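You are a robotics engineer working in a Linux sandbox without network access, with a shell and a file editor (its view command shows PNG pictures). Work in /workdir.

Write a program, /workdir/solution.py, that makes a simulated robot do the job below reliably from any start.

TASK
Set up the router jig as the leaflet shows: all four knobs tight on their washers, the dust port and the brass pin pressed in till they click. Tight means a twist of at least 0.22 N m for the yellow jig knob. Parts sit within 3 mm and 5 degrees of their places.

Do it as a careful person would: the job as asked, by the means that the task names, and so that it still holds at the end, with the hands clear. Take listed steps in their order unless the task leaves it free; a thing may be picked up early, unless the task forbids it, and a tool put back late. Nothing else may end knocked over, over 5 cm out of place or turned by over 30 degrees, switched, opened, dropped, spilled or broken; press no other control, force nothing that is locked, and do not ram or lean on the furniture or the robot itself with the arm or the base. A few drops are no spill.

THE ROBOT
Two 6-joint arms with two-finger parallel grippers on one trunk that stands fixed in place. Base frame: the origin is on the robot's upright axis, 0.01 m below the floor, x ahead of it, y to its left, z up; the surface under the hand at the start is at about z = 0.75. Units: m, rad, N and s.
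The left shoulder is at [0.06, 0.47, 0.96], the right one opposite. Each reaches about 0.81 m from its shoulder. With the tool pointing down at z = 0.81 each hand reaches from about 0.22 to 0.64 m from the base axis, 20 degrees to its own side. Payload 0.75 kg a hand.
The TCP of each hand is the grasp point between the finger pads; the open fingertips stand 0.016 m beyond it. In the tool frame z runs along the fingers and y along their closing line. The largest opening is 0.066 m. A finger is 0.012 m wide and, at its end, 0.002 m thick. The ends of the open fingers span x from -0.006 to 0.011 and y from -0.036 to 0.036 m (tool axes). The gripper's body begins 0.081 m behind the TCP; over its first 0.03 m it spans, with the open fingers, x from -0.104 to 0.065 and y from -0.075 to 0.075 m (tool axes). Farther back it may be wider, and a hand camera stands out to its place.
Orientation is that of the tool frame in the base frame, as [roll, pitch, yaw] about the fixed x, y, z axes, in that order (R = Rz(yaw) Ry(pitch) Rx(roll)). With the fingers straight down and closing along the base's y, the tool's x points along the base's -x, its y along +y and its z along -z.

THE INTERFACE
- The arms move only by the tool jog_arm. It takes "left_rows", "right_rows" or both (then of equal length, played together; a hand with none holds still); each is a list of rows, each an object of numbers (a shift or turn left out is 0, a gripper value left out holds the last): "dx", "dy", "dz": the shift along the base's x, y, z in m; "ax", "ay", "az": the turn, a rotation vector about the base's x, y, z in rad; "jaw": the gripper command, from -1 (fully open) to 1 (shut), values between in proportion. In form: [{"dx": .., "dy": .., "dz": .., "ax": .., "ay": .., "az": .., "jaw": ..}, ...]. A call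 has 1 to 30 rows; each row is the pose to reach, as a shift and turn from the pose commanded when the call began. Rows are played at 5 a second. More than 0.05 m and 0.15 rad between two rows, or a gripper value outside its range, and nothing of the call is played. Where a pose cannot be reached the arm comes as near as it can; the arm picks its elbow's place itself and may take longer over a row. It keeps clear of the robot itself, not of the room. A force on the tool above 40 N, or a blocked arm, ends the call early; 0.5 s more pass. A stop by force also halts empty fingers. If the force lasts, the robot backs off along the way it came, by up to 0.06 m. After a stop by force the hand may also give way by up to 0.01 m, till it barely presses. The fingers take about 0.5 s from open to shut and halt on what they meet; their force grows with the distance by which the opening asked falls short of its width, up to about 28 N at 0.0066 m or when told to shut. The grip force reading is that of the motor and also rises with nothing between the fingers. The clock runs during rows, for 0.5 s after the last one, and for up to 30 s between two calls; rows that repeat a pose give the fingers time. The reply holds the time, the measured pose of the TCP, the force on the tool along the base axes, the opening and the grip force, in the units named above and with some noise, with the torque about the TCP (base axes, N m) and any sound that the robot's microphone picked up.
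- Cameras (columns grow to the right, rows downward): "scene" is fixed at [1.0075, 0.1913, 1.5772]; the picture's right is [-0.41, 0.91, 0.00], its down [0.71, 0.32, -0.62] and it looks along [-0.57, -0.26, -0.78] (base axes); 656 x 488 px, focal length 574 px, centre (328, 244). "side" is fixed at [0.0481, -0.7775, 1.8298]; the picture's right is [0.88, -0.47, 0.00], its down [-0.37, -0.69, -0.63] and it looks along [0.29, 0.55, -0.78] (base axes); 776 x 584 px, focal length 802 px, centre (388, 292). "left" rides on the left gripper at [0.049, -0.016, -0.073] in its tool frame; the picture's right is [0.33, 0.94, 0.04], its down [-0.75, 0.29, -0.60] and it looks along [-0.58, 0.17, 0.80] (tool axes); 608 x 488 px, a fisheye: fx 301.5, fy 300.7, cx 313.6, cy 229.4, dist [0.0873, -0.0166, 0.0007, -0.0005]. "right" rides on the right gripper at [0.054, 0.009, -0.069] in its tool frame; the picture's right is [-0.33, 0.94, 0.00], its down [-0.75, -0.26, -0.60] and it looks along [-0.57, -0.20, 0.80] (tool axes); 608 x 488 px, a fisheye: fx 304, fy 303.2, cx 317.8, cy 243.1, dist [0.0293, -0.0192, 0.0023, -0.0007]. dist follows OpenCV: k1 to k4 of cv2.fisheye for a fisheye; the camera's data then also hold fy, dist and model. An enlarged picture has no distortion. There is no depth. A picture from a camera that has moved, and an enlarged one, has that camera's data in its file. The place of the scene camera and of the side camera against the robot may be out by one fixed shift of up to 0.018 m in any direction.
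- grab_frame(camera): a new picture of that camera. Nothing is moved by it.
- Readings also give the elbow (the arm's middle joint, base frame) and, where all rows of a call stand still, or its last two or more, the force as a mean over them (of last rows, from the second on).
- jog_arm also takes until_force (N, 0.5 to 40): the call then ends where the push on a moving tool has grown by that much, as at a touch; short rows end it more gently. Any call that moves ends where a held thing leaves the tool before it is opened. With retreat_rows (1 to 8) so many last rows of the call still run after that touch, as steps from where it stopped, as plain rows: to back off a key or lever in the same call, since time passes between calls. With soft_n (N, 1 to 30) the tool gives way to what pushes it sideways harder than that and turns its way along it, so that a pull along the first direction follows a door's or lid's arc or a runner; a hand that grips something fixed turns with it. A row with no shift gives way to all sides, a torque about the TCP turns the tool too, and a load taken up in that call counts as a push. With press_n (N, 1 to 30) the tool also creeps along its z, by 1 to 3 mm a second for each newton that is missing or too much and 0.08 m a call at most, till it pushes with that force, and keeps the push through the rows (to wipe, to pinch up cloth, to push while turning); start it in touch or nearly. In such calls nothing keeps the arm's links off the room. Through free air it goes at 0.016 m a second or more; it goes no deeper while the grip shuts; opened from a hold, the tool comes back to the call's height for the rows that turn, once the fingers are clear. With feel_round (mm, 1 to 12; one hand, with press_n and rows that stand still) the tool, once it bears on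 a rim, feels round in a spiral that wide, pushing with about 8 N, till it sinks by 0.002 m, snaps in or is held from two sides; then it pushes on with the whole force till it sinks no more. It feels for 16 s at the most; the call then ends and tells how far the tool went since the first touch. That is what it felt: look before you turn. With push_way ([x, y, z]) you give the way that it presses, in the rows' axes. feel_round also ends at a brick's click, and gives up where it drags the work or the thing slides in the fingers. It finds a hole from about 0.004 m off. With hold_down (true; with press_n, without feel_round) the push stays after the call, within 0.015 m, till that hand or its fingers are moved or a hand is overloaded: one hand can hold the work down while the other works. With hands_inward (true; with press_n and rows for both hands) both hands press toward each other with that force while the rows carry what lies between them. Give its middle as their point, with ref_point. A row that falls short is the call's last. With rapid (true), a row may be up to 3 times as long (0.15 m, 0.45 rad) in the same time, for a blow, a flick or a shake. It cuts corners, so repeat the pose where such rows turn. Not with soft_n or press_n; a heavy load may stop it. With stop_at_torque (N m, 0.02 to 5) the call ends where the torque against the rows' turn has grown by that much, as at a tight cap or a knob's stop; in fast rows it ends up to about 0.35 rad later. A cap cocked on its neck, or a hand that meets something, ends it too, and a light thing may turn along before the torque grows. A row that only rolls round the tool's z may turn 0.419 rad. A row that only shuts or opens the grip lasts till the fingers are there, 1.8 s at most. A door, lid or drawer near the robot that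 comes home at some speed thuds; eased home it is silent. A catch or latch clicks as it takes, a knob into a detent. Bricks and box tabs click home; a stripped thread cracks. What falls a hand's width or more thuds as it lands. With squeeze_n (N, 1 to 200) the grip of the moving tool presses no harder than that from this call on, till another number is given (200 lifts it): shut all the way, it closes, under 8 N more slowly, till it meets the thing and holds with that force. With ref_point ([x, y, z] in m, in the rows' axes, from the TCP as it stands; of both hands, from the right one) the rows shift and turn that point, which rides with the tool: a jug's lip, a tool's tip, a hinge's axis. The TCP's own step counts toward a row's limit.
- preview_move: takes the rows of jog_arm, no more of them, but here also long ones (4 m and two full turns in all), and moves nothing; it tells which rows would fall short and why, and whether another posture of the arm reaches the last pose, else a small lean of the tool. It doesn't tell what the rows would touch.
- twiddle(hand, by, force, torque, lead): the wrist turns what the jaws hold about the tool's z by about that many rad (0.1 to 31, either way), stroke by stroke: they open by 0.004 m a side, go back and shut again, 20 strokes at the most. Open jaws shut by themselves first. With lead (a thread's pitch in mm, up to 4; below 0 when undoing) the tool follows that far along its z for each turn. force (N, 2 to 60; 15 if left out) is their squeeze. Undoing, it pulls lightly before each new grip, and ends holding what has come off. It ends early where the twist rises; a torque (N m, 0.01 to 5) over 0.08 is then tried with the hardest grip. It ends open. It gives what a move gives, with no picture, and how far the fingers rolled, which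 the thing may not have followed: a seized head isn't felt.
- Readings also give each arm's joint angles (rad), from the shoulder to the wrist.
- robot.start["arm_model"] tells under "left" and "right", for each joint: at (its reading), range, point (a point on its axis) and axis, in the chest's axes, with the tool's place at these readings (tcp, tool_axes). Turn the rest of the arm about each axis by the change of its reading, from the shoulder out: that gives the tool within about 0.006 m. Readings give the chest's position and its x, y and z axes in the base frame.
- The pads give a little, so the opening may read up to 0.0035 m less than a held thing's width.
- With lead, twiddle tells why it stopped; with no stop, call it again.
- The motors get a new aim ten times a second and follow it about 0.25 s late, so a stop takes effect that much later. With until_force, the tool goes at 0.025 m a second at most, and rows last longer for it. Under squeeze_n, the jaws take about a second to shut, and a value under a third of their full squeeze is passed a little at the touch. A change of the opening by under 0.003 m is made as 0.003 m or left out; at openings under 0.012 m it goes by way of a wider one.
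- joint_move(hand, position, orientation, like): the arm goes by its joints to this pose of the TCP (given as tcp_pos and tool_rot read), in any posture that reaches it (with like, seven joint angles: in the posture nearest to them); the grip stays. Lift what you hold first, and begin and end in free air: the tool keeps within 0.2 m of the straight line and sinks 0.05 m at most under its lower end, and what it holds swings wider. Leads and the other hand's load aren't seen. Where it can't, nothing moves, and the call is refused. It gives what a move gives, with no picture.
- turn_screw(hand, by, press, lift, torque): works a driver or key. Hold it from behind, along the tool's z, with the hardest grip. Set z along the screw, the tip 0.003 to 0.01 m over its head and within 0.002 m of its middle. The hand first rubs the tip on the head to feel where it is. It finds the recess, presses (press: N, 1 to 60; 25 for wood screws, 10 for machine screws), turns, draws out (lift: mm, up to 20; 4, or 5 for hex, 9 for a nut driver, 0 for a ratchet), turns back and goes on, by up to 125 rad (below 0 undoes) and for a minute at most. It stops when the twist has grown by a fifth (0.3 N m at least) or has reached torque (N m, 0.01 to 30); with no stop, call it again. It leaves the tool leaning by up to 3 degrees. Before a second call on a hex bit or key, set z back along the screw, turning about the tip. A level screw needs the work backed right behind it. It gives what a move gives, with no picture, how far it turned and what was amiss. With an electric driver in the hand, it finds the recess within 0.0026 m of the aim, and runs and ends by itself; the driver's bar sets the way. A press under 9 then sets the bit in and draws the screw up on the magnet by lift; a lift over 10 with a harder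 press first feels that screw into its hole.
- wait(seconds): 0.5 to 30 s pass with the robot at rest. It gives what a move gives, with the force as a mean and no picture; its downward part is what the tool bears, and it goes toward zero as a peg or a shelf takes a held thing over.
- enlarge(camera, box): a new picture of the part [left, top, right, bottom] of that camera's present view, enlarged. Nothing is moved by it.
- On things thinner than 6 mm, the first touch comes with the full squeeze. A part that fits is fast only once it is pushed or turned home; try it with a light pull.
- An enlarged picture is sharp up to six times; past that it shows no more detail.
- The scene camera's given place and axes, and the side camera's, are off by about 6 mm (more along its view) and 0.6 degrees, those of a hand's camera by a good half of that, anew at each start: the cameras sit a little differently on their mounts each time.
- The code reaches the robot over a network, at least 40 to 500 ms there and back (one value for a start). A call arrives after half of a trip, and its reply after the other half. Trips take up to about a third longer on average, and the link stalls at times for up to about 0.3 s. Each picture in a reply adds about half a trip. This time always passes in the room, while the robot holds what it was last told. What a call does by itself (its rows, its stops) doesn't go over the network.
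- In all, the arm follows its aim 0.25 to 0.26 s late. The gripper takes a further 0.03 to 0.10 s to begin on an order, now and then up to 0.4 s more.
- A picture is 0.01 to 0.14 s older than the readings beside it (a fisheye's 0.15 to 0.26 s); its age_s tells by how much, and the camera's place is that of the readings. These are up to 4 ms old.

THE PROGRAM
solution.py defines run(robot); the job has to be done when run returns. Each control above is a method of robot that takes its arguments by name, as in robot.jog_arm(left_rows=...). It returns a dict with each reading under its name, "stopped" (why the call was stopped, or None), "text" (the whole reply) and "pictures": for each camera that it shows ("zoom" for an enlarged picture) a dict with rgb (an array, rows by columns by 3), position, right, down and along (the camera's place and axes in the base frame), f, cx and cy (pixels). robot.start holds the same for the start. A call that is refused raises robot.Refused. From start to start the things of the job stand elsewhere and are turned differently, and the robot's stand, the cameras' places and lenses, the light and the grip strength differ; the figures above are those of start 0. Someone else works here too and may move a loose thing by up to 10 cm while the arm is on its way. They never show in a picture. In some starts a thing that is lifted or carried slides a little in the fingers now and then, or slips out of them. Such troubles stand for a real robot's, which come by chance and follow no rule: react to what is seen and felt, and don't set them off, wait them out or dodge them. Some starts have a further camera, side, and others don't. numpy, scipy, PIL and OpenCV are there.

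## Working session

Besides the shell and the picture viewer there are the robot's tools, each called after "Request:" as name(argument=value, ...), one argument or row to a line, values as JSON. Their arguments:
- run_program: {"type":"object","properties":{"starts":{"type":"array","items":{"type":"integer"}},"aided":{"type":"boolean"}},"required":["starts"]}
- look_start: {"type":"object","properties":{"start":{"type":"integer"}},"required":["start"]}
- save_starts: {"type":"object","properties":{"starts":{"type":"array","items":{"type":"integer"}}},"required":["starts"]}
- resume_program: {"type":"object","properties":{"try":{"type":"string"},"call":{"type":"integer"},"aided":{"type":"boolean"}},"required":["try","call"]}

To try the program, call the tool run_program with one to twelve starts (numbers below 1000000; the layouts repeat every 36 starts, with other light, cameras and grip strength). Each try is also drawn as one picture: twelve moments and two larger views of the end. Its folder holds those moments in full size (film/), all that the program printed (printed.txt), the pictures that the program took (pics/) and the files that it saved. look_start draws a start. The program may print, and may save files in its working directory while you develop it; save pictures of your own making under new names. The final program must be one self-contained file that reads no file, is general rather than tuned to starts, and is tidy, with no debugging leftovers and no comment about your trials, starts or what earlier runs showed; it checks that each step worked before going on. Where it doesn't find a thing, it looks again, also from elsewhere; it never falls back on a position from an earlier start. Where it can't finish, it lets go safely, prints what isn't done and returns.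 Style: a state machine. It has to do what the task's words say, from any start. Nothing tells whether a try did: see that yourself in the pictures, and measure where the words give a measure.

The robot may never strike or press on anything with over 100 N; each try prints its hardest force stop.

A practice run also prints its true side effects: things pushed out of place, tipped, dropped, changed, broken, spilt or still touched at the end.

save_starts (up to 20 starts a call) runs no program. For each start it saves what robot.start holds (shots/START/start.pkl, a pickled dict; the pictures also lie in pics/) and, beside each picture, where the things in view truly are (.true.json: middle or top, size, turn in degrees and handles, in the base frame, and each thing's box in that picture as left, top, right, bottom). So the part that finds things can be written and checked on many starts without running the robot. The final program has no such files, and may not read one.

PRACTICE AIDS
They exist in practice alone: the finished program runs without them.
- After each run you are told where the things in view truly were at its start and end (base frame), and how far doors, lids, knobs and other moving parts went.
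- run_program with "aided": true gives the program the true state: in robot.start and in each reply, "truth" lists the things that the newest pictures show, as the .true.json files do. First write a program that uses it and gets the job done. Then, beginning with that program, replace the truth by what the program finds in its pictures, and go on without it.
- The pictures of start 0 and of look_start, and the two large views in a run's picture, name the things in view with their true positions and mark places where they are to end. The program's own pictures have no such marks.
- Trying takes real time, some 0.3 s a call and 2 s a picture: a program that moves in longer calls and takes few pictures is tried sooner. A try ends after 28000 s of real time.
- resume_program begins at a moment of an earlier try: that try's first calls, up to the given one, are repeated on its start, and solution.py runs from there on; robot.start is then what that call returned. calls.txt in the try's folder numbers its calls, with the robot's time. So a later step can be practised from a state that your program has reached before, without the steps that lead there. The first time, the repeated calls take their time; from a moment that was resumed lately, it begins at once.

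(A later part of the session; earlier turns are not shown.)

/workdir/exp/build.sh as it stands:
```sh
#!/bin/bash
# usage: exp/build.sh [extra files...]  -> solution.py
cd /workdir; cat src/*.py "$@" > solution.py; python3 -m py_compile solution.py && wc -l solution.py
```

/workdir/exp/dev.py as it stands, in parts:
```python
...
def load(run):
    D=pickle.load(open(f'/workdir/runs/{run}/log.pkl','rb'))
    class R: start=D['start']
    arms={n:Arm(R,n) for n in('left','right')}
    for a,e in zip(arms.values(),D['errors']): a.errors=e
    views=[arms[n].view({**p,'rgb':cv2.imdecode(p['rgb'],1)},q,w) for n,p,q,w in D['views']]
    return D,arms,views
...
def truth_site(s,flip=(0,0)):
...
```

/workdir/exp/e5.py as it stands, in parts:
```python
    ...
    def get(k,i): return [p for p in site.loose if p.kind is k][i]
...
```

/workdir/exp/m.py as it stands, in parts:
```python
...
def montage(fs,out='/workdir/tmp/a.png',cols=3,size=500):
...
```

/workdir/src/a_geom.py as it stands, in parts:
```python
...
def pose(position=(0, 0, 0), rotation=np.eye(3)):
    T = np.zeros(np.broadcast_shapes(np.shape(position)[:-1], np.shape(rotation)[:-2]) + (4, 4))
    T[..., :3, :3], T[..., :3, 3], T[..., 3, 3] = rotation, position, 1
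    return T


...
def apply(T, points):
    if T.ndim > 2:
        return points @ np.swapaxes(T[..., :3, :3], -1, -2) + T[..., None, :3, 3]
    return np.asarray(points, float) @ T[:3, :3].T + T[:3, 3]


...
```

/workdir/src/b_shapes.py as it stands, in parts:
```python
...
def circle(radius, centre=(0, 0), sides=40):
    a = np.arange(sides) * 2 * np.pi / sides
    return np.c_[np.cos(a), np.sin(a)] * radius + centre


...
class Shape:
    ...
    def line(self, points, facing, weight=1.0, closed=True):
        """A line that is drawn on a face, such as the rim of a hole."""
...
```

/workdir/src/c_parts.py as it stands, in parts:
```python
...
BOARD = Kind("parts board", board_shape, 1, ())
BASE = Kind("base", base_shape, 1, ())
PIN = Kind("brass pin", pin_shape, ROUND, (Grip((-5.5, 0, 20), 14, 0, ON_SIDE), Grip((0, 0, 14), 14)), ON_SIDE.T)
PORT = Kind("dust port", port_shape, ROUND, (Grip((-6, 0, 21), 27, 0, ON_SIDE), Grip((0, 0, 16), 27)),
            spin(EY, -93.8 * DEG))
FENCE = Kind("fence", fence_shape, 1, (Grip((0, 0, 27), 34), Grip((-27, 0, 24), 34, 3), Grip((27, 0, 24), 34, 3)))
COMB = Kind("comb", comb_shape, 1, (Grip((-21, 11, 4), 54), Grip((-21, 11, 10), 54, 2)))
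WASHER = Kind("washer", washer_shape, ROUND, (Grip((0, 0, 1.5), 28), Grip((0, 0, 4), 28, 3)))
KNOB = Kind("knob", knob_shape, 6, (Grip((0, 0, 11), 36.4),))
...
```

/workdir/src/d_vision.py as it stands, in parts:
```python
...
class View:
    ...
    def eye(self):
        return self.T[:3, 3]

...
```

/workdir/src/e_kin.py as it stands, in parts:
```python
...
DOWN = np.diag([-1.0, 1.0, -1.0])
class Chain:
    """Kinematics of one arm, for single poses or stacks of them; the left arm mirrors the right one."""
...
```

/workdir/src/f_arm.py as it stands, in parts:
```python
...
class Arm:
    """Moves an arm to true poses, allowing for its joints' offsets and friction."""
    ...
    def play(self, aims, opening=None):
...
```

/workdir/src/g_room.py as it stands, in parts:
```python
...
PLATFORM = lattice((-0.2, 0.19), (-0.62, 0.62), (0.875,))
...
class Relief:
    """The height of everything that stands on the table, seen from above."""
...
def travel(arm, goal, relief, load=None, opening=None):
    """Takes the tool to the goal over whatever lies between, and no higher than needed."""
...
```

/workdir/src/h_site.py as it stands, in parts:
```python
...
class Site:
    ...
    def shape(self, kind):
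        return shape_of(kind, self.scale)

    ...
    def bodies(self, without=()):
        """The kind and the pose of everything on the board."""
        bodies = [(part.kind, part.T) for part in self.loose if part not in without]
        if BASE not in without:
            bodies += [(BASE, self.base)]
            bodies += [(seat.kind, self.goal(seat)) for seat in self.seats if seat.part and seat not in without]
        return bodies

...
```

```bash
cd /workdir; cat runs/008_start26/printed.txt | cut -c1-260 | head -120
```

```text
cal 14 0.9975819779391617 0.6658282883186443 2 [5.79 2.76 3.2  7.84]
  see#1 fence sup=0.89 n=395 d=[ -1.31  -3.68  -2.44  -7.36  -3.94 -13.83]
PICK fence right 0.1 lean 0.0
  see#2 fence sup=0.97 n=419 d=[ 0.18  2.72 -1.48  8.41  9.17  1.36]
  grip at [-0.09  0.21 -0.26  2.37  2.93  0.86]
  width 0.0335 0.0339 33.2
  see#3 fence sup=0.95 n=414 d=[ 0.34  0.57 -0.27  4.95 -6.18  1.98]
  see#4 fence sup=0.93 n=399 d=[-0.3  -0.36  0.51 -3.68 -0.17 -1.89]
  see#5 base sup=0.94 n=155 d=[-0.45  0.47  0.04  0.73 -0.53  3.34]
  above [-0.36 -0.31 -1.22  0.6  -3.24  2.08]
  see#6 base sup=0.94 n=154 d=[-1.23  0.2  -0.29  0.59 -0.42  1.72]
  above [ 0.84  0.58  3.2   2.5  -6.58 -4.55]
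   z=56.4 gap [-0.18 -0.56 53.74 -7.94  2.08 -1.29] F [-2.5, -2.8, -0.8] M [-0.01, 0.06, 0.0] w 0.0335 None []
   z=30.7 gap [-0.18 -0.53 26.65 -5.76 -1.28 -0.73] F [3.6, 2.8, -0.5] M [-0.15, 0.16, 0.03] w 0.0335 None []
   z=-1.0 gap [ 0.88 -0.42  1.    2.24  2.42 -1.95] F [2.6, 0.1, 1.8] M [-0.2, 0.19, -0.02] w 0.0335 None []
  see#7 fence sup=0.90 n=412 d=[ 0.97  0.51 -0.82  9.6   4.86 -1.57]
  see#8 washer sup=0.99 n=189 d=[-2.43 -1.28 -4.49 -7.12  1.68 16.23]
PICK washer right 6.1 lean 0.0
  see#9 washer sup=0.93 n=419 d=[ -0.5   -0.16  -1.     5.56 -14.49  -9.49]
  grip at [-0.7  -0.29  0.82 -1.62  4.94  1.42]
  width 0.026 0.0279 32.7
  see#10 washer sup=0.79 n=380 d=[-0.25 -0.16 -0.8  -7.94  3.01 11.3 ]
  see#11 washer sup=0.73 n=380 d=[-0.16  0.16  0.23 14.67  4.41 -0.02]
  see#12 base sup=0.93 n=252 d=[ 1.22 -0.85  0.36  3.   -3.43 -2.32]
  above [-2.38 -0.89 -0.52 -5.09  9.06 -2.75]
  see#13 base sup=0.94 n=211 d=[ 1.27 -0.11  0.86  4.15 -4.66 -0.8 ]
  above [ 0.33  1.73  1.16  5.1  -4.67  1.09]
   z=16.4 gap [ 1.36  1.73 19.76  4.07 -3.43  3.32] F [3.4, 0.6, 12.5] M [-0.17, 0.26, 0.01] w 0.026 None []
   z=10.7 gap [  1.23   1.86  19.64   8.72 -12.33   2.84] F [0.9, 2.6, 19.4] M [-0.23, 0.36, 0.01] w 0.026 None []
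   z=-1.0 gap [  4.23   2.16  16.27  14.44 -37.02  -3.92] F [-3.2, 1.1, 22.9] M [-0.29, 0.34, 0.0] w 0.0263 None []
  see#14 washer sup=0.18 n=428 d=[-5.2  -0.28  0.48 36.3  24.17 -7.9 ]
  see#15 knob sup=0.80 n=284 d=[ -1.65  -0.71  -4.95   5.48 -17.22   3.86]
PICK knob right 0.1 lean 1.0
  see#16 knob sup=0.73 n=437 d=[-0.15  0.69 -0.39 -6.73 23.06 -1.41]
  grip at [ 0.52 -0.75  1.24  2.07  3.2  -7.4 ]
  width 0.0351 0.0363 32.7
  see#17 knob sup=0.75 n=391 d=[ -1.61  -0.31   0.18 -17.88  13.53  -0.43]
  see#18 knob sup=0.72 n=387 d=[-0.03  0.12 -0.15 10.02  7.18  4.42]
  see#19 base sup=0.94 n=237 d=[-0.49 -0.59 -0.41  2.23 -2.51 -0.7 ]
  above [-0.19 -0.23  0.44  0.11 -1.38  4.68]
  see#20 base sup=0.93 n=227 d=[-0.5  -0.55 -0.38  2.61 -2.78 -0.92]
  above [ 0.27  0.5   0.14  3.16 -2.8  -5.48]
   z=12.5 gap [ 0.79 -0.19 13.75  3.76 -4.06  2.  ] F [1.0, 1.2, 2.0] M [-0.14, 0.17, 0.05] w 0.0351 None []
   z=9.5 gap [ 0.48 -0.31 10.01  1.71  1.49 -6.98] F [1.2, 0.7, 2.5] M [-0.04, 0.15, 0.0] w 0.0351 None []
   z=6.5 gap [ 0.22 -0.16  8.42 -0.38 -2.66 -3.13] F [5.9, 0.9, 13.2] M [0.37, 0.55, -0.02] w 0.0351 None []
   z=2.5 gap [ 0.77  0.07  8.44  0.74 -5.41 -1.09] F [1.1, -1.4, 20.1] M [0.16, 0.64, -0.04] w 0.0351 None []
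   twiddle gap [   -2.31    -2.16     6.75    37.27    39.1  -2587.43] F [3.7, 1.5, 2.3] M [-0.01, 0.23, 0.03] w 0.066 None []
ow: [0.0321, 0.4669, 1.2649]
right_tcp_pos: [0.4848, -0.2962, 0.8644]
right_tool_rot: [-3.103, 0.009, 0.848]
right_wrist_force: [3.7, 1.5, 2.3]
right_mean force: [3.52, 1.46, 3.0]
right_moment: [-0.01, 0.23, 0.03]
right_grip_width: 0.066
right_grasp_force: 0.0
right_joint angles: [0.375, 0.494, 0.0, 1.532, 0.035, 1.14, 2.655]
right_elbow: [0.2408, -0.3989, 1.1961]
chest position: [0.0, 0.0001, 0.9601]
chest axes: [[1.0, 0.0, 0.0], [0.0, 1.0, 0.0], [0.0, 0.0, 1.0]]
fingers rolled: 9.32
strokes: 5
  see#21 knob sup=0.76 n=448 d=[  0.8    0.54   5.69   2.87 -15.04 412.31]
   twiddle gap [   -2.33    -1.65    10.02    27.54    45.35 -2522.36] F [2.2, 1.2, 1.2] M [-0.12, 0.16, 0.06] w 0.0627 None []
force: 0.0
right_joint angles: [0.374, 0.494, 0.0, 1.52, 0.04, 1.159, 2.587]
right_elbow: [0.2408, -0.3989, 1.1961]
chest position: [0.0, 0.0001, 0.9601]
chest axes: [[1.0, 0.0, 0.0], [0.0, 1.0, 0.0], [0.0, 0.0, 1.0]]
fingers rolled: 6.842
strokes: 7
  see#22 knob sup=0.76 n=439 d=[   0.98   -0.12    4.1     2.55  -12.22 -153.83]
   twiddle gap [   -2.63    -6.29    12.34    28.82    56.59 -1936.29] F [3.2, 1.3, -0.4] M [-0.07, 0.01, 0.03] w 0.0655 None []
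orce: 0.0
right_joint angles: [0.363, 0.485, 0.0, 1.527, 0.045, 1.162, 1.988]
right_elbow: [0.2399, -0.402, 1.198]
chest position: [0.0, 0.0001, 0.9601]
chest axes: [[1.0, 0.0, 0.0], [0.0, 1.0, 0.0], [0.0, 0.0, 1.0]]
fingers rolled: 12.008
strokes: 5
  see#23 knob sup=0.76 n=448 d=[  1.25  -1.01   2.2    9.55  -8.37 432.54]
   twiddle gap [ -0.58  -4.05  16.13  18.08  34.9  533.47] F [2.1, 0.4, 1.7] M [-0.09, 0.03, -0.01] w 0.0 the grip shut on nothing []
67, 0.485, 0.0, 1.513, 0.042, 1.171, -0.476]
right_elbow: [0.24, -0.4011, 1.1981]
chest position: [0.0, 0.0001, 0.9601]
chest axes: [[1.0, 0.0, 0.0], [0.0, 1.0, 0.0], [0.0, 0.0, 1.0]]
fingers rolled: 6.981
strokes: 4
stopped: the grip shut on nothing
  see#24 knob sup=0.39 n=270 d=[  -1.85   -2.56   10.58   33.24  -28.32 2967.99]
   twiddle gap [ -0.58  -4.05  16.13  18.08  34.9  533.47] F [2.1, 0.9, 0.7] M [-0.08, 0.03, 0.01] w 0.0 the jaws are shut, and hold nothing []
, 0.0, 1.513, 0.042, 1.171, -0.476]
right_elbow: [0.24, -0.4011, 1.1981]
chest position: [0.0, 0.0001, 0.9601]
chest axes: [[1.0, 0.0, 0.0], [0.0, 1.0, 0.0], [0.0, 0.0, 1.0]]
fingers rolled: 0.0
strokes: 0
stopped: the jaws are shut, and hold nothing
  see#25 knob sup=0.39 n=269 d=[  -1.82   -2.54   10.52   35.1   -29.51 2967.  ]
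  see#26 knob sup=0.37 n=422 d=[-2.9   3.33 -9.63  7.15 79.89 18.88]
  see#27 dust port sup=0.87 n=193 d=[  20.73    3.25   -6.99   -4.01   30.38 3111.94]
PICK dust port left 8.6 lean 1.0
  see#28 dust port sup=0.76 n=376 d=[ 0.19  0.03 -0.55 18.46 -1.51  4.43]
  grip at [-1.78 -1.28  1.45 -3.45  3.38 -7.3 ]
  width 0.0239 0.0269 33.0
  see#29 dust port sup=0.78 n=171 d=[ -0.13   1.41  -0.08 -35.77  18.38  -1.97]
  see#30 dust port sup=0.79 n=172 d=[ 0.01  0.15 -0.16 13.55  7.1   2.72]
  put at [-0.3  -0.34  0.58 -0.64  3.77  2.39]
PICK dust port right 2.0 lean 39.0
  see#31 dust port sup=0.83 n=312 d=[ 3.45 -0.33 -5.69 -7.02 11.29 -7.79]
  grip at [-0.01 -0.47 -0.17 -5.45  0.58  2.16]
  width 0.0242 0.0269 33.6
  see#32 dust port sup=0.87 n=289 d=[-0.31 -0.27  1.62 21.84  1.43 17.56]
  see#33 dust port sup=0.93 n=287 d=[ 0.09  0.04 -0.04  1.25 -2.01 -4.66]
  see#34 base sup=0.98 n=33 d=[ 1.41 -1.54  0.45  0.09  0.31  1.85]
Traceback (most recent call last):
  File "solution.py", line 1460, in run
```

```bash
cd /workdir; cat exp/m.py; python3 exp/m.py 4 440 runs/008_start26/see01{1,3,4,8}.jpg runs/008_start26/see02{1,2,3,4}.jpg runs/008_start9/see02{1,3,5,6}.jpg
```

```text
import sys
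from PIL import Image, ImageDraw
def montage(fs,out='/workdir/tmp/a.png',cols=3,size=500):
    ims=[Image.open(f).convert('RGB') if isinstance(f,str) else Image.fromarray(f) for f in fs]
    ims=[im.resize((size,int(im.height*size/im.width)),Image.LANCZOS) for im in ims]
    h=max(im.height for im in ims); cols=min(cols,len(ims))
    W=Image.new('RGB',(size*cols,h*((len(ims)+cols-1)//cols)))
    for i,im in enumerate(ims):
        if isinstance(fs[i],str): ImageDraw.Draw(im).text((3,3),fs[i].split('/')[-1],fill=(255,0,255))
        W.paste(im,((i%cols)*size,(i//cols)*h))
    W.save(out)
if __name__=='__main__': montage(sys.argv[3:],cols=int(sys.argv[1]),size=int(sys.argv[2]))
```

View /workdir/tmp/a.png

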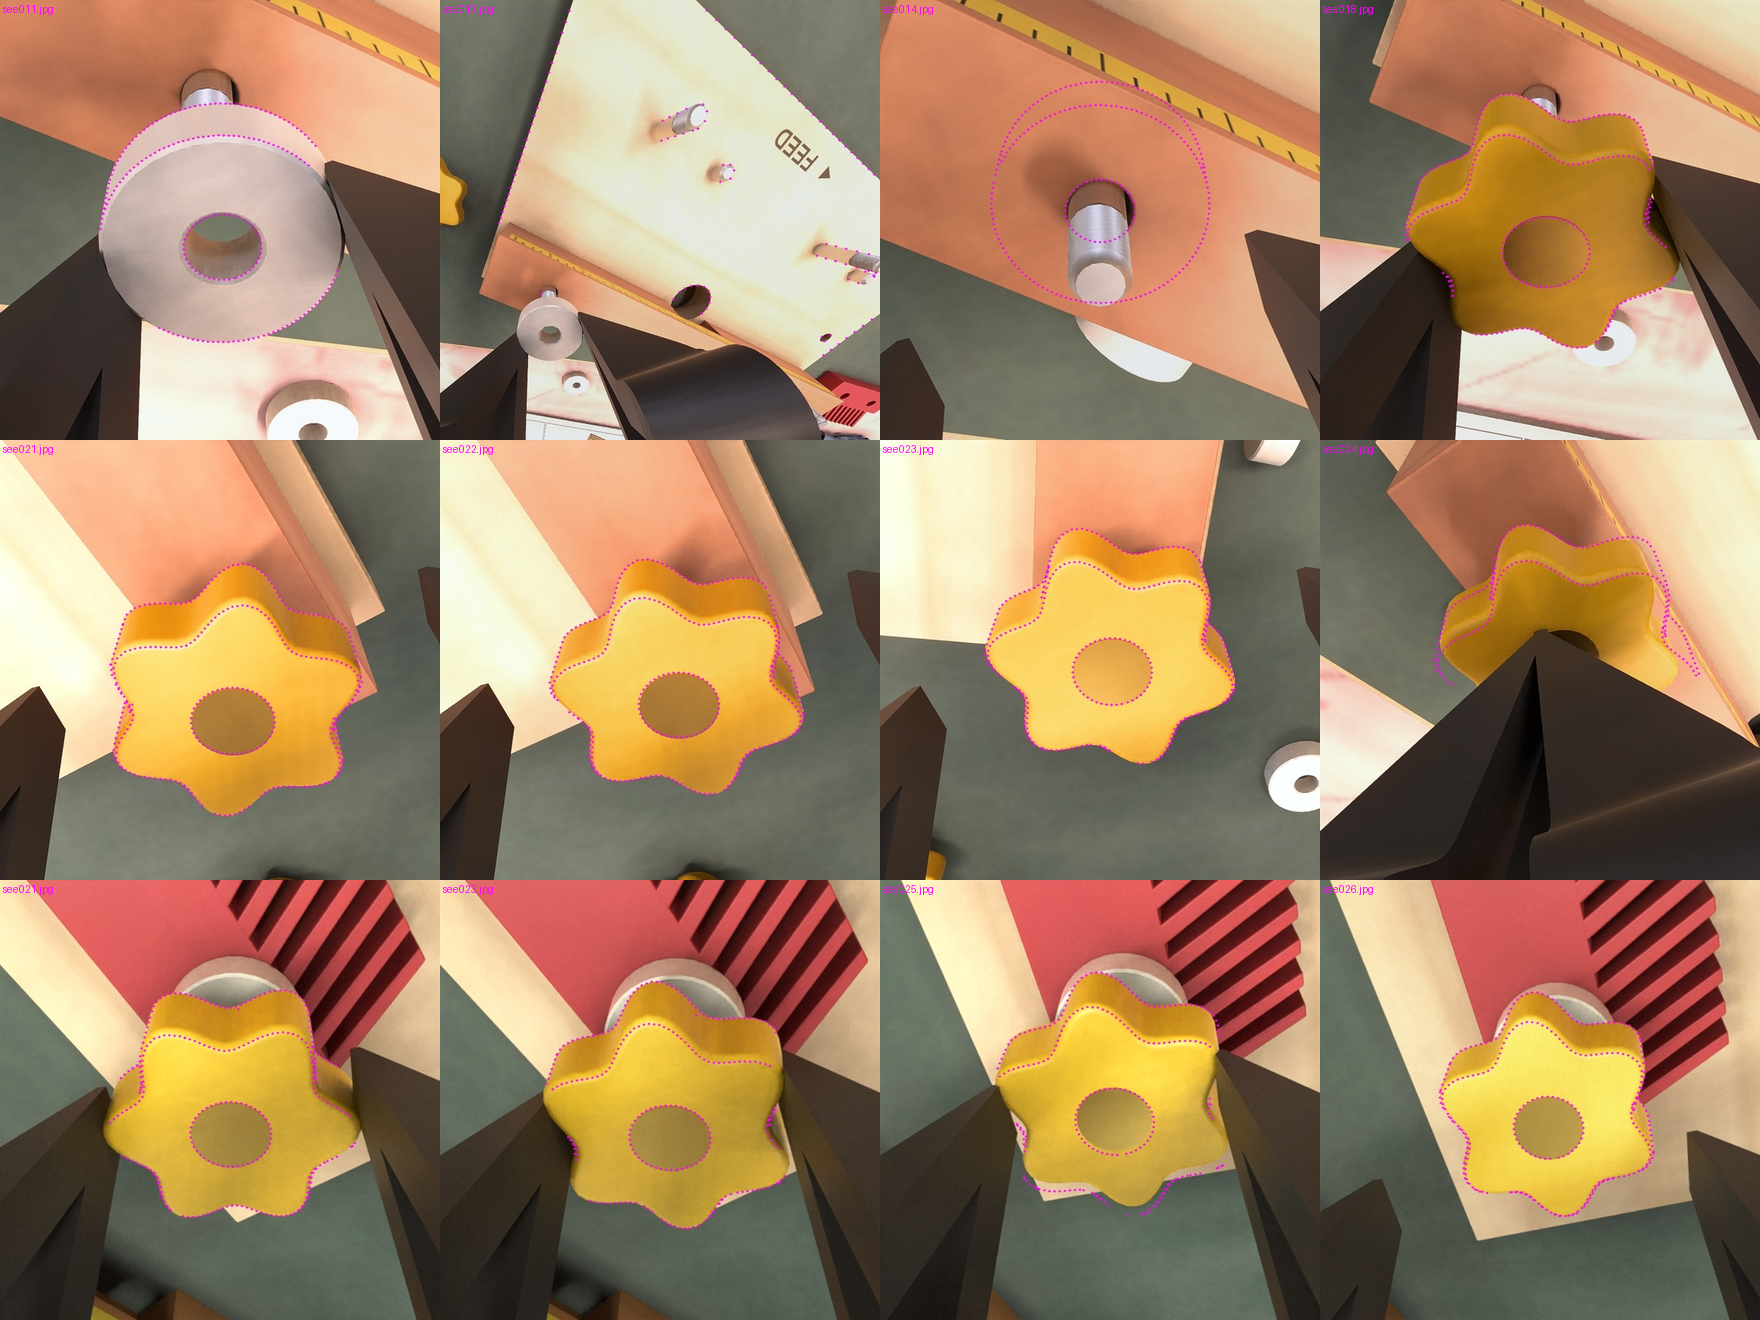

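```bash
cd /workdir; cat > /tmp/an.py <<'E'
exec(open('/workdir/exp/dev.py').read())
M=pickle.load(open('/workdir/runs/008_start26/moves.pkl','rb'))
ch={'left':Chain([.06,.47,.96]),'right':Chain([.06,-.47,.96])}
np.set_printoptions(precision=1,linewidth=200,formatter={'float':lambda x:f'{x:6.1f}'})
for i,(n,q0,qt,q1,aim,ways,k) in enumerate(M):
    if 38<i<84: print(i,n[0],f'{k:2d}','want',np.clip((qt-q0)*1e3,-99,99),'miss',(q1-qt)*1e3,'lag',(aim-q1)*1e3)
E
python3 /tmp/an.py
```

```text
39 r  8 want [   0.0  -62.5  -92.0   -0.1   99.0    0.2] miss [   0.0    7.5  -10.0    2.1    9.5   -0.2] lag [  -1.2  -52.9   -1.5    2.8   -6.5   -3.8]
40 r 12 want [ -99.0  -99.0   99.0  -99.0  -99.0  -99.0] miss [   0.7    1.6   -4.1    1.2    1.6   -2.7] lag [  -2.9  -47.6    6.1   -3.7   -7.1    0.4]
41 r 15 want [ -99.0  -77.7   99.0   99.0  -99.0   99.0] miss [  -1.4   -1.3    0.3   -0.7   -0.1    1.5] lag [  -1.1   -4.6    1.7   -1.8   -5.4    2.5]
42 r  2 want [  -2.8   28.6   25.4    9.9  -66.4   -1.3] miss [   2.8    1.4   -1.4   -3.9   -0.6    1.3] lag [  -4.0   -6.1    3.1    6.4   -4.8   -3.3]
43 r  3 want [  -2.8   23.0    4.4    4.0  -26.8   -1.3] miss [  -0.2    0.0    4.6    1.0   -2.2    1.3] lag [  -3.8   -6.1   -1.5    5.4   -2.6   -4.7]
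44 r  1 want [   0.0    0.0   -4.6   -0.6    2.2   -1.8] miss [   0.0    0.0    1.6    0.6    0.8    1.8] lag [  -3.8   -6.1  -13.1    5.4    2.2   -6.4]
45 r  1 want [   0.0    0.0    0.0   -0.6   -3.7   -1.8] miss [   0.0    1.0    0.0    2.6   -4.3   -0.2] lag [  -3.8   -7.1  -13.1    3.4   -1.2   -6.2]
46 r  6 want [  -0.0  -59.5  -10.3   -0.4   69.8    0.7] miss [   2.0    5.5   -2.7   -4.6    3.2    6.3] lag [  -3.8  -45.4  -10.3    3.4   -0.2   -6.2]
47 r 17 want [  99.0  -99.0  -90.3   11.7   99.0   65.4] miss [  -1.4    0.3   -1.7    3.3    4.1    4.6] lag [   3.9   -6.3   -8.9   -0.8   -2.7   -0.6]
48 r  2 want [   4.8    8.9   12.1  -18.4  -26.7    7.1] miss [   1.2    0.1   -0.1   -0.6   -3.3   -7.1] lag [   2.6   -6.3    2.1   -1.9   -2.2    6.6]
49 r  1 want [   0.0    0.0    0.0   -2.3    3.4    9.5] miss [   1.0    0.0    4.0    0.3   -3.4   -2.5] lag [   1.6   -6.3   -1.9   -2.2    6.4    9.0]
50 r  1 want [   0.0    0.0   -3.9   -2.6    3.3    4.5] miss [   2.0    0.0    1.9   -0.4    3.7    7.5] lag [  -0.4   -6.3  -13.4   -1.7    2.6    1.4]
51 r  1 want [  -4.2    0.0    0.0    5.5   -6.7  -11.8] miss [  -0.8    0.0   -4.0    1.5   -5.3   -4.2] lag [  -1.7   -6.3   -9.4    1.0   -0.2    2.2]
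52 r  2 want [   1.8    6.0    6.8   -0.8   -4.1    3.3] miss [   1.2   -4.0    6.2    0.8   -0.9    0.7] lag [   1.3   -2.2   -4.2    1.0    0.6    3.3]
53 r  1 want [   0.0    4.0   -6.2   -3.6    0.9    1.8] miss [   2.0    3.0   -0.8   -1.4    2.1    1.2] lag [  -0.7   -5.3  -10.7   -1.1    0.9    2.1]
54 r  1 want [  -3.2   -3.0    0.0    4.2   -0.9   -3.7] miss [   3.2    3.0    0.0   -3.2    0.9    3.7] lag [  -5.7  -43.1  -10.7    5.7    0.9   -5.7]
55 r  1 want [  -3.2   -3.0    0.0    3.2   -0.9   -3.7] miss [  -1.8    3.0    0.0   -3.2    2.9    0.7] lag [  -3.9  -46.0  -10.7    8.9   -1.1   -6.3]
56 r  3 want [   1.8   11.0   11.9    3.2  -29.1   -0.7] miss [   1.2   -2.0   -8.9    2.8    6.1   -3.3] lag [   1.3   -4.0   10.9    6.1  -11.6   -2.3]
57 r  4 want [  -1.2   10.7   15.0   -2.8  -21.0    3.3] miss [   1.2  -16.7   -4.0    3.8    6.0   -3.3] lag [  -3.7   12.7   13.7   -6.3  -17.2    7.3]
58 r  7 want [  -1.2   35.3   15.5   -3.7  -36.1    3.3] miss [   1.2  -36.3   -0.5   -1.3   -2.9    5.7] lag [  -5.0   37.4   10.1   -5.0   -9.7    1.5]
59 r  4 want [  -0.0  -46.4  -31.6    0.0   78.0   -0.0] miss [   0.0    1.4   -0.4   -5.0    5.0    0.0] lag [  -2.0  -41.4  -11.1    0.0   -2.0    3.5]
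60 r 10 want [ -99.0  -90.9   99.0    5.5  -99.0  -38.8] miss [   2.8   -2.1   -1.3   -0.5    0.8    2.8] lag [  -5.0   -3.1    3.3    3.0   -6.3    1.2]
61 r  6 want [  43.5   17.8   99.0    1.5  -99.0  -99.0] miss [   3.5    0.2    4.5    2.5   -6.2    4.6] lag [  -1.0   -3.2   -1.6    0.5    0.2   -6.6]
62 r  2 want [  -1.5   53.7  -19.8   -3.0   -8.3   -1.0] miss [   1.5   -2.7    2.8   -3.0   -0.7   -6.0] lag [  -4.0   -0.8  -14.3    0.5    0.7   -0.6]
63 r  4 want [  -1.5   30.0    1.1    3.0  -30.6    6.0] miss [  -2.5   -1.0    1.9   -1.0    2.6    1.0] lag [  -1.5   -0.2    0.1    3.5   -2.4    3.0]
64 r  1 want [   2.5    0.0    0.0    1.1   -5.4   -1.0] miss [  -2.5    0.0    0.0    0.9    2.4    1.0] lag [   5.0   -0.2    0.1    2.6   -4.9   -3.0]
65 r  1 want [   2.5    0.0    0.0   -0.9   -2.4   -1.0] miss [   3.5    2.0    2.0   -4.1   -4.6   -1.0] lag [   1.4   -2.2   -1.9    1.6   -0.4   -2.0]
66 r  6 want [  -0.0  -66.9  -12.4    0.2   79.3   -0.4] miss [   2.0    0.9    3.4   -2.2   -2.3    5.4] lag [  -1.6  -36.9  -14.9    3.6    5.3   -7.0]
67 r 12 want [  99.0   34.6  -99.0    5.0   99.0   99.0] miss [   0.3    0.4    3.8    2.0    0.4   -1.9] lag [   2.2   -6.4  -16.3    0.5    3.5    5.9]
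68 r  2 want [   3.9    2.6   18.4  -14.3  -31.4   16.4] miss [   0.1    2.4   -2.4    0.3    1.4    4.6] lag [   2.1   -8.7    4.4   -2.8   -6.9    1.2]
69 r  2 want [  -0.1    3.6    8.9   -0.2  -14.2   -4.4] miss [   3.1   -2.6    3.1   -4.8   -2.8    4.4] lag [  -0.9   -6.1    1.2    2.2   -4.1   -6.4]
70 r  1 want [  -3.1    2.6   -3.1    4.8    2.8   -4.4] miss [   0.1   -0.6   -0.9   -1.8    4.2    0.4] lag [  -2.6   -5.6  -10.6    4.3   -1.2   -6.7]
71 r  1 want [   0.0    0.0    0.0    1.6   -2.5   -0.1] miss [   0.0    0.0    0.0    3.4   -2.5   -0.9] lag [  -2.6   -5.6  -10.6    0.9   -3.0   -5.7]
72 r  1 want [   0.0    0.0    0.0   -3.4    2.5    0.9] miss [   0.0    2.0   -1.0   -1.6    2.5   -4.9] lag [  -2.6   -7.6   -9.6   -0.9    0.5   -1.7]
73 r  2 want [  -0.1    5.0    7.5    1.8  -16.3    4.8] miss [  -1.9   -3.0    0.5    2.2   -2.7   -4.8] lag [  -0.6   -4.6    1.5    0.3   -2.8    8.8]
74 r  2 want [   1.9    7.4    3.1   -2.3   -5.2    4.9] miss [  -1.9    0.6   -3.1    2.3    3.2    4.1] lag [   4.4   -5.2    4.7   -4.8   -6.1    4.6]
75 r  2 want [   1.9    3.8    6.7   -2.3  -11.2   -4.0] miss [   0.1   -3.8   -0.7   -1.7    2.2    4.0] lag [   4.2   -1.4    5.3   -3.1   -8.2   -6.0]
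76 r  2 want [  -0.1    9.8    5.2    1.6  -12.7   -3.8] miss [   0.1   -9.8   -5.2   -1.6    9.7    1.8] lag [   4.2    8.2   10.4    4.1  -17.9   -7.7]
77 r  4 want [   0.0  -38.4  -43.5   -1.0   81.8    2.7] miss [   0.0    2.4    1.5   -3.0   -1.8   -0.7] lag [   0.0  -42.3  -13.0    0.5    4.8    4.7]
78 r 16 want [ -99.0  -99.0   99.0  -27.5   99.0   99.0] miss [  -2.9   -2.3   -3.2    3.5    2.9    0.0] lag [   0.4  -25.2    5.2   -3.3    0.7    4.1]
79 l 16 want [  99.0   99.0  -97.8   99.0  -99.0  -99.0] miss [  -4.3   -1.6   -5.2   -4.1    4.7    6.5] lag [   6.8   -4.3   -6.3    6.6  -10.2   -7.7]
80 l 11 want [  99.0   99.0  -99.0  -99.0   99.0   99.0] miss [   2.1    0.0   -3.8    0.8    1.4   -2.3] lag [   2.1   -5.2    5.8    1.7   -6.9    0.3]
81 l  2 want [   5.3   39.7    3.1  -20.5  -33.4   24.7] miss [  -4.3   -0.7    5.9    6.5    0.4   -3.7] lag [   6.4   -4.6   -0.1   -9.0   -7.2    7.7]
82 l  1 want [   4.3    0.0   -5.9   -6.5    0.2    3.7] miss [  -0.3    0.0    1.9   -2.5   -5.2   -1.7] lag [   6.6   -4.6  -13.4   -6.4   -2.2    9.4]
83 l  3 want [   0.3   24.2    1.5    2.5  -22.3    1.7] miss [   2.7   -3.2    3.5   -0.5   -0.7    5.3] lag [   3.6   -1.5   -1.5    3.0   -1.7    4.1]
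```

```bash
cd /workdir; cat > exp/e6.py <<'E'
def run(robot):
    a=Arm(robot,'right'); sky=Relief(0.88,[PLATFORM]); L=[]
    travel(a,pose([.45,-.15,.93],DOWN),sky)
    def log(tag): r=a.reply; L.append((tag,a.aim.copy(),a.reading,r['right_tcp_pos'],r['right_tool_rot'],r.get('right_mean force',r['right_wrist_force']),r['right_moment']))
    for k in range(12): a.play([a.aim]); log('still')
    for j in (5,4,3,0,2,1):
        st=.004 if j==1 else .002
        for s in [1]*14+[-1]*22+[1]*10:
            a.play([a.aim+np.eye(6)[j]*st*s]); log(f'j{j}')
    for k in range(30):
        a.play([a.aim+np.eye(6)[5]*.03*(-1)**k]); log('flip')
    pickle.dump(L,open('log.pkl','wb'))
E
exp/build.sh exp/x.py exp/e6.py
```

```text
1444 solution.py
```

Request:
run_program(
  starts=[9],
  aided=true,
)

```text
start 9: the program ran to its end; ended at 280 s after 320 calls; force stops 0; side effects: none; picture: runs/009_start9/film.png
truly, at the start (base frame, m): router jig base middle [0.47, 0.045, 0.789], turned -102.0 degrees; beech jig fence middle [0.286, -0.087, 0.766], turned 90.0 degrees; red feather comb middle [0.538, 0.417, 0.755], turned 122.0 degrees; red feather comb middle [0.553, 0.309, 0.755], turned -123.0 degrees; thick nylon washer middle [0.491, -0.359, 0.751], turned 130.0 degrees; thick nylon washer middle [0.307, -0.374, 0.751], turned -39.0 degrees; thick nylon washer middle [0.578, -0.055, 0.751], turned -124.0 degrees; thick nylon washer middle [0.331, -0.108, 0.751], turned -10.0 degrees; yellow jig knob middle [0.55, -0.334, 0.758], turned 131.0 degrees; yellow jig knob middle [0.607, -0.159, 0.748], turned -50.0 degrees; yellow jig knob middle [0.299, -0.279, 0.758], turned 76.0 degrees; yellow jig knob middle [0.578, -0.276, 0.758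], turned -174.0 degrees; dust port middle [0.312, 0.213, 0.761], turned 177.0 degrees; brass starting pin middle [0.36, 0.253, 0.753], turned 10.0 degrees; router jig parts board middle [0.428, 0.024, 0.747], turned -90.0 degrees
truly, at the end (base frame, m): router jig base middle [0.47, 0.045, 0.789], turned -102.0 degrees; beech jig fence middle [0.286, -0.087, 0.766], turned 90.0 degrees; red feather comb middle [0.538, 0.417, 0.755], turned 122.0 degrees; red feather comb middle [0.553, 0.309, 0.755], turned -123.0 degrees; thick nylon washer middle [0.491, -0.359, 0.751], turned 130.0 degrees; thick nylon washer middle [0.307, -0.374, 0.751], turned -39.0 degrees; thick nylon washer middle [0.578, -0.055, 0.751], turned -124.0 degrees; thick nylon washer middle [0.331, -0.108, 0.751], turned -10.0 degrees; yellow jig knob middle [0.55, -0.334, 0.758], turned 131.0 degrees; yellow jig knob middle [0.607, -0.159, 0.748], turned -50.0 degrees; yellow jig knob middle [0.299, -0.279, 0.758], turned 76.0 degrees; yellow jig knob middle [0.578, -0.276, 0.758], turned -174.0 degrees; dust port middle [0.312, 0.213, 0.761], turned 177.0 degrees; brass starting pin middle [0.36, 0.253, 0.753], turned 10.0 degrees; router jig parts board middle [0.428, 0.024, 0.747], turned -90.0 degrees; router jig leaflet middle [0.778, -0.164, 0.872], turned -95.0 degrees
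```

```bash
cd /workdir; cat > /tmp/an.py <<'E'
exec(open('/workdir/exp/dev.py').read())
L=pickle.load(open('/workdir/runs/009_start9/log.pkl','rb'))
A=np.array([l[1] for l in L]);Q=np.array([l[2] for l in L])
img=np.full((900,1500,3),255,np.uint8)
for j in range(6):
    y0=75+150*j
    cv2.line(img,(0,y0),(1500,y0),(200,200,200)); cv2.putText(img,f'J{j+1}',(0,y0-40),0,.6,(0,0,0))
    for k in range(len(L)):
        sc=2.2 if j!=1 else 1.2
        cv2.circle(img,(int(k*4.6)+10,int(y0-(A[k,j]-A[0,j])*1e3*sc)),2,(255,0,0),-1)
        cv2.circle(img,(int(k*4.6)+10,int(y0-(Q[k,j]-A[0,j])*1e3*sc)),2,(0,0,255),-1)
cv2.imwrite('/workdir/tmp/a.png',img[...,::-1])
print(((Q[:14]-Q[0])*1e3).T); print(L[0][2:],L[1][2:])
E
python3 /tmp/an.py
```

```text
[[ 0.  0.  0.  0.  0.  0.  0.  0.  0.  0.  0.  0. -2. -2.]
 [ 0.  0.  0.  0.  0.  0.  0.  0.  0.  0.  0.  0.  0.  0.]
 [ 0.  0.  0.  0.  0.  0.  0.  0.  0.  0.  0.  0. -2. -2.]
 [ 0.  0.  0.  0.  0.  0.  0.  0.  0.  0.  0.  0.  0.  0.]
 [ 0.  0.  0.  0.  0.  0.  0.  0.  0.  0.  0.  0. -2. -2.]
 [ 0.  0.  0.  0. -1. -1. -1. -1. -1. -1. -1. -1. -1. -1.]]
(array([0.69, 0.56, 1.2 , 0.  , 1.39, 0.69]), [0.45, -0.1505, 0.9303], [3.14, 0.0, 3.138], [-9.46, -7.62, -1.34], [-0.19, 0.16, 0.0]) (array([0.69, 0.56, 1.2 , 0.  , 1.39, 0.69]), [0.45, -0.1505, 0.9303], [3.14, 0.0, 3.138], [-9.87, -7.41, -1.2], [-0.22, 0.17, 0.01])
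```

View /workdir/tmp/a.png

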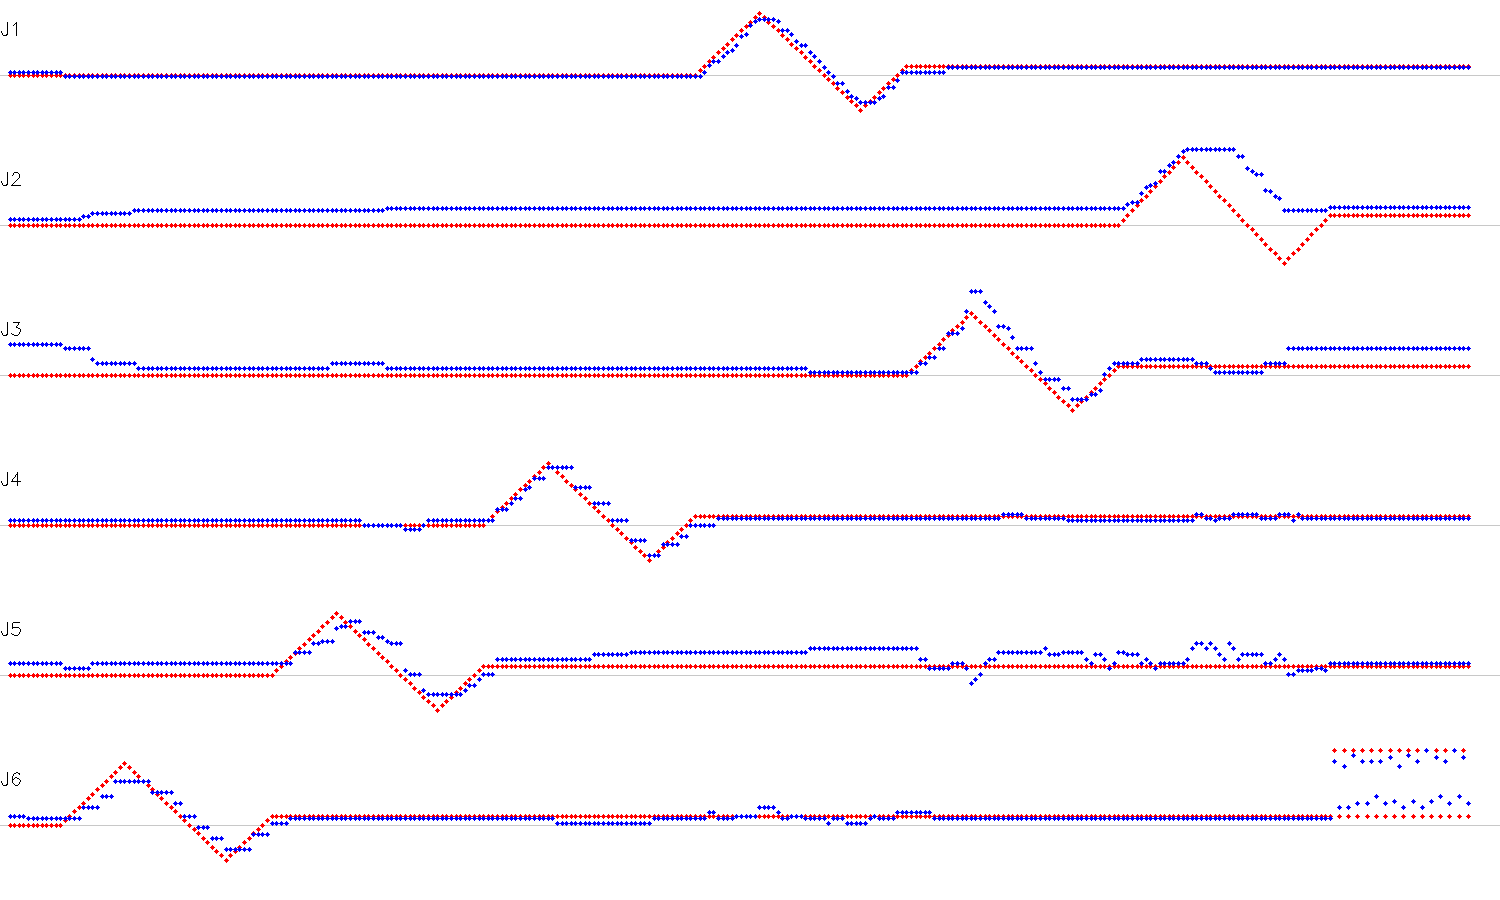

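```bash
cd /workdir
cat > exp/lay2.py <<'E'
def plan_img(site,extra=(),tag='',k=400):
    img=np.full((int(.55*k),int(1.1*k),3),255,np.uint8)
    P=lambda p:np.c_[(.55-p[:,1])*k,(.75-p[:,0])*k].astype(np.int32)
    for s in(.47,-.47): cv2.circle(img,tuple(map(int,P(np.array([[.06,s]]))[0])),int(.585*k),(120,120,255),1)
    col={BOARD:(215,235,215),BASE:(230,200,130),FENCE:(200,110,60),COMB:(220,30,30),WASHER:(130,130,130),KNOB:(230,190,0),PIN:(200,0,200),PORT:(0,0,0)}
    for kind,T in [(BOARD,site.board)]+site.bodies():
        for i,c in enumerate(site.shape(kind).clouds): cv2.fillConvexPoly(img,cv2.convexHull(P(apply(T,c))),col[kind] if i==0 or kind not in(BASE,BOARD) else (60,60,60))
    for s in(.47,-.47): cv2.circle(img,tuple(map(int,P(np.array([[.06,s]]))[0])),int(.585*k),(120,120,255),1)
    for kind,T in extra:
        for c in site.shape(kind).clouds: cv2.polylines(img,[cv2.convexHull(P(apply(T,c)))],True,(0,120,0),1)
    cv2.putText(img,tag,(2,14),0,.5,(0,0,0)); return img
E
cat > /tmp/an.py <<'E'
exec(open('/workdir/exp/dev.py').read()); exec(open('/workdir/exp/lay2.py').read())
montage([plan_img(truth_site(s),tag=str(s),k=330) for s in range(36)],cols=5,size=363)
E
python3 /tmp/an.py
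```

```text
(no output)
```

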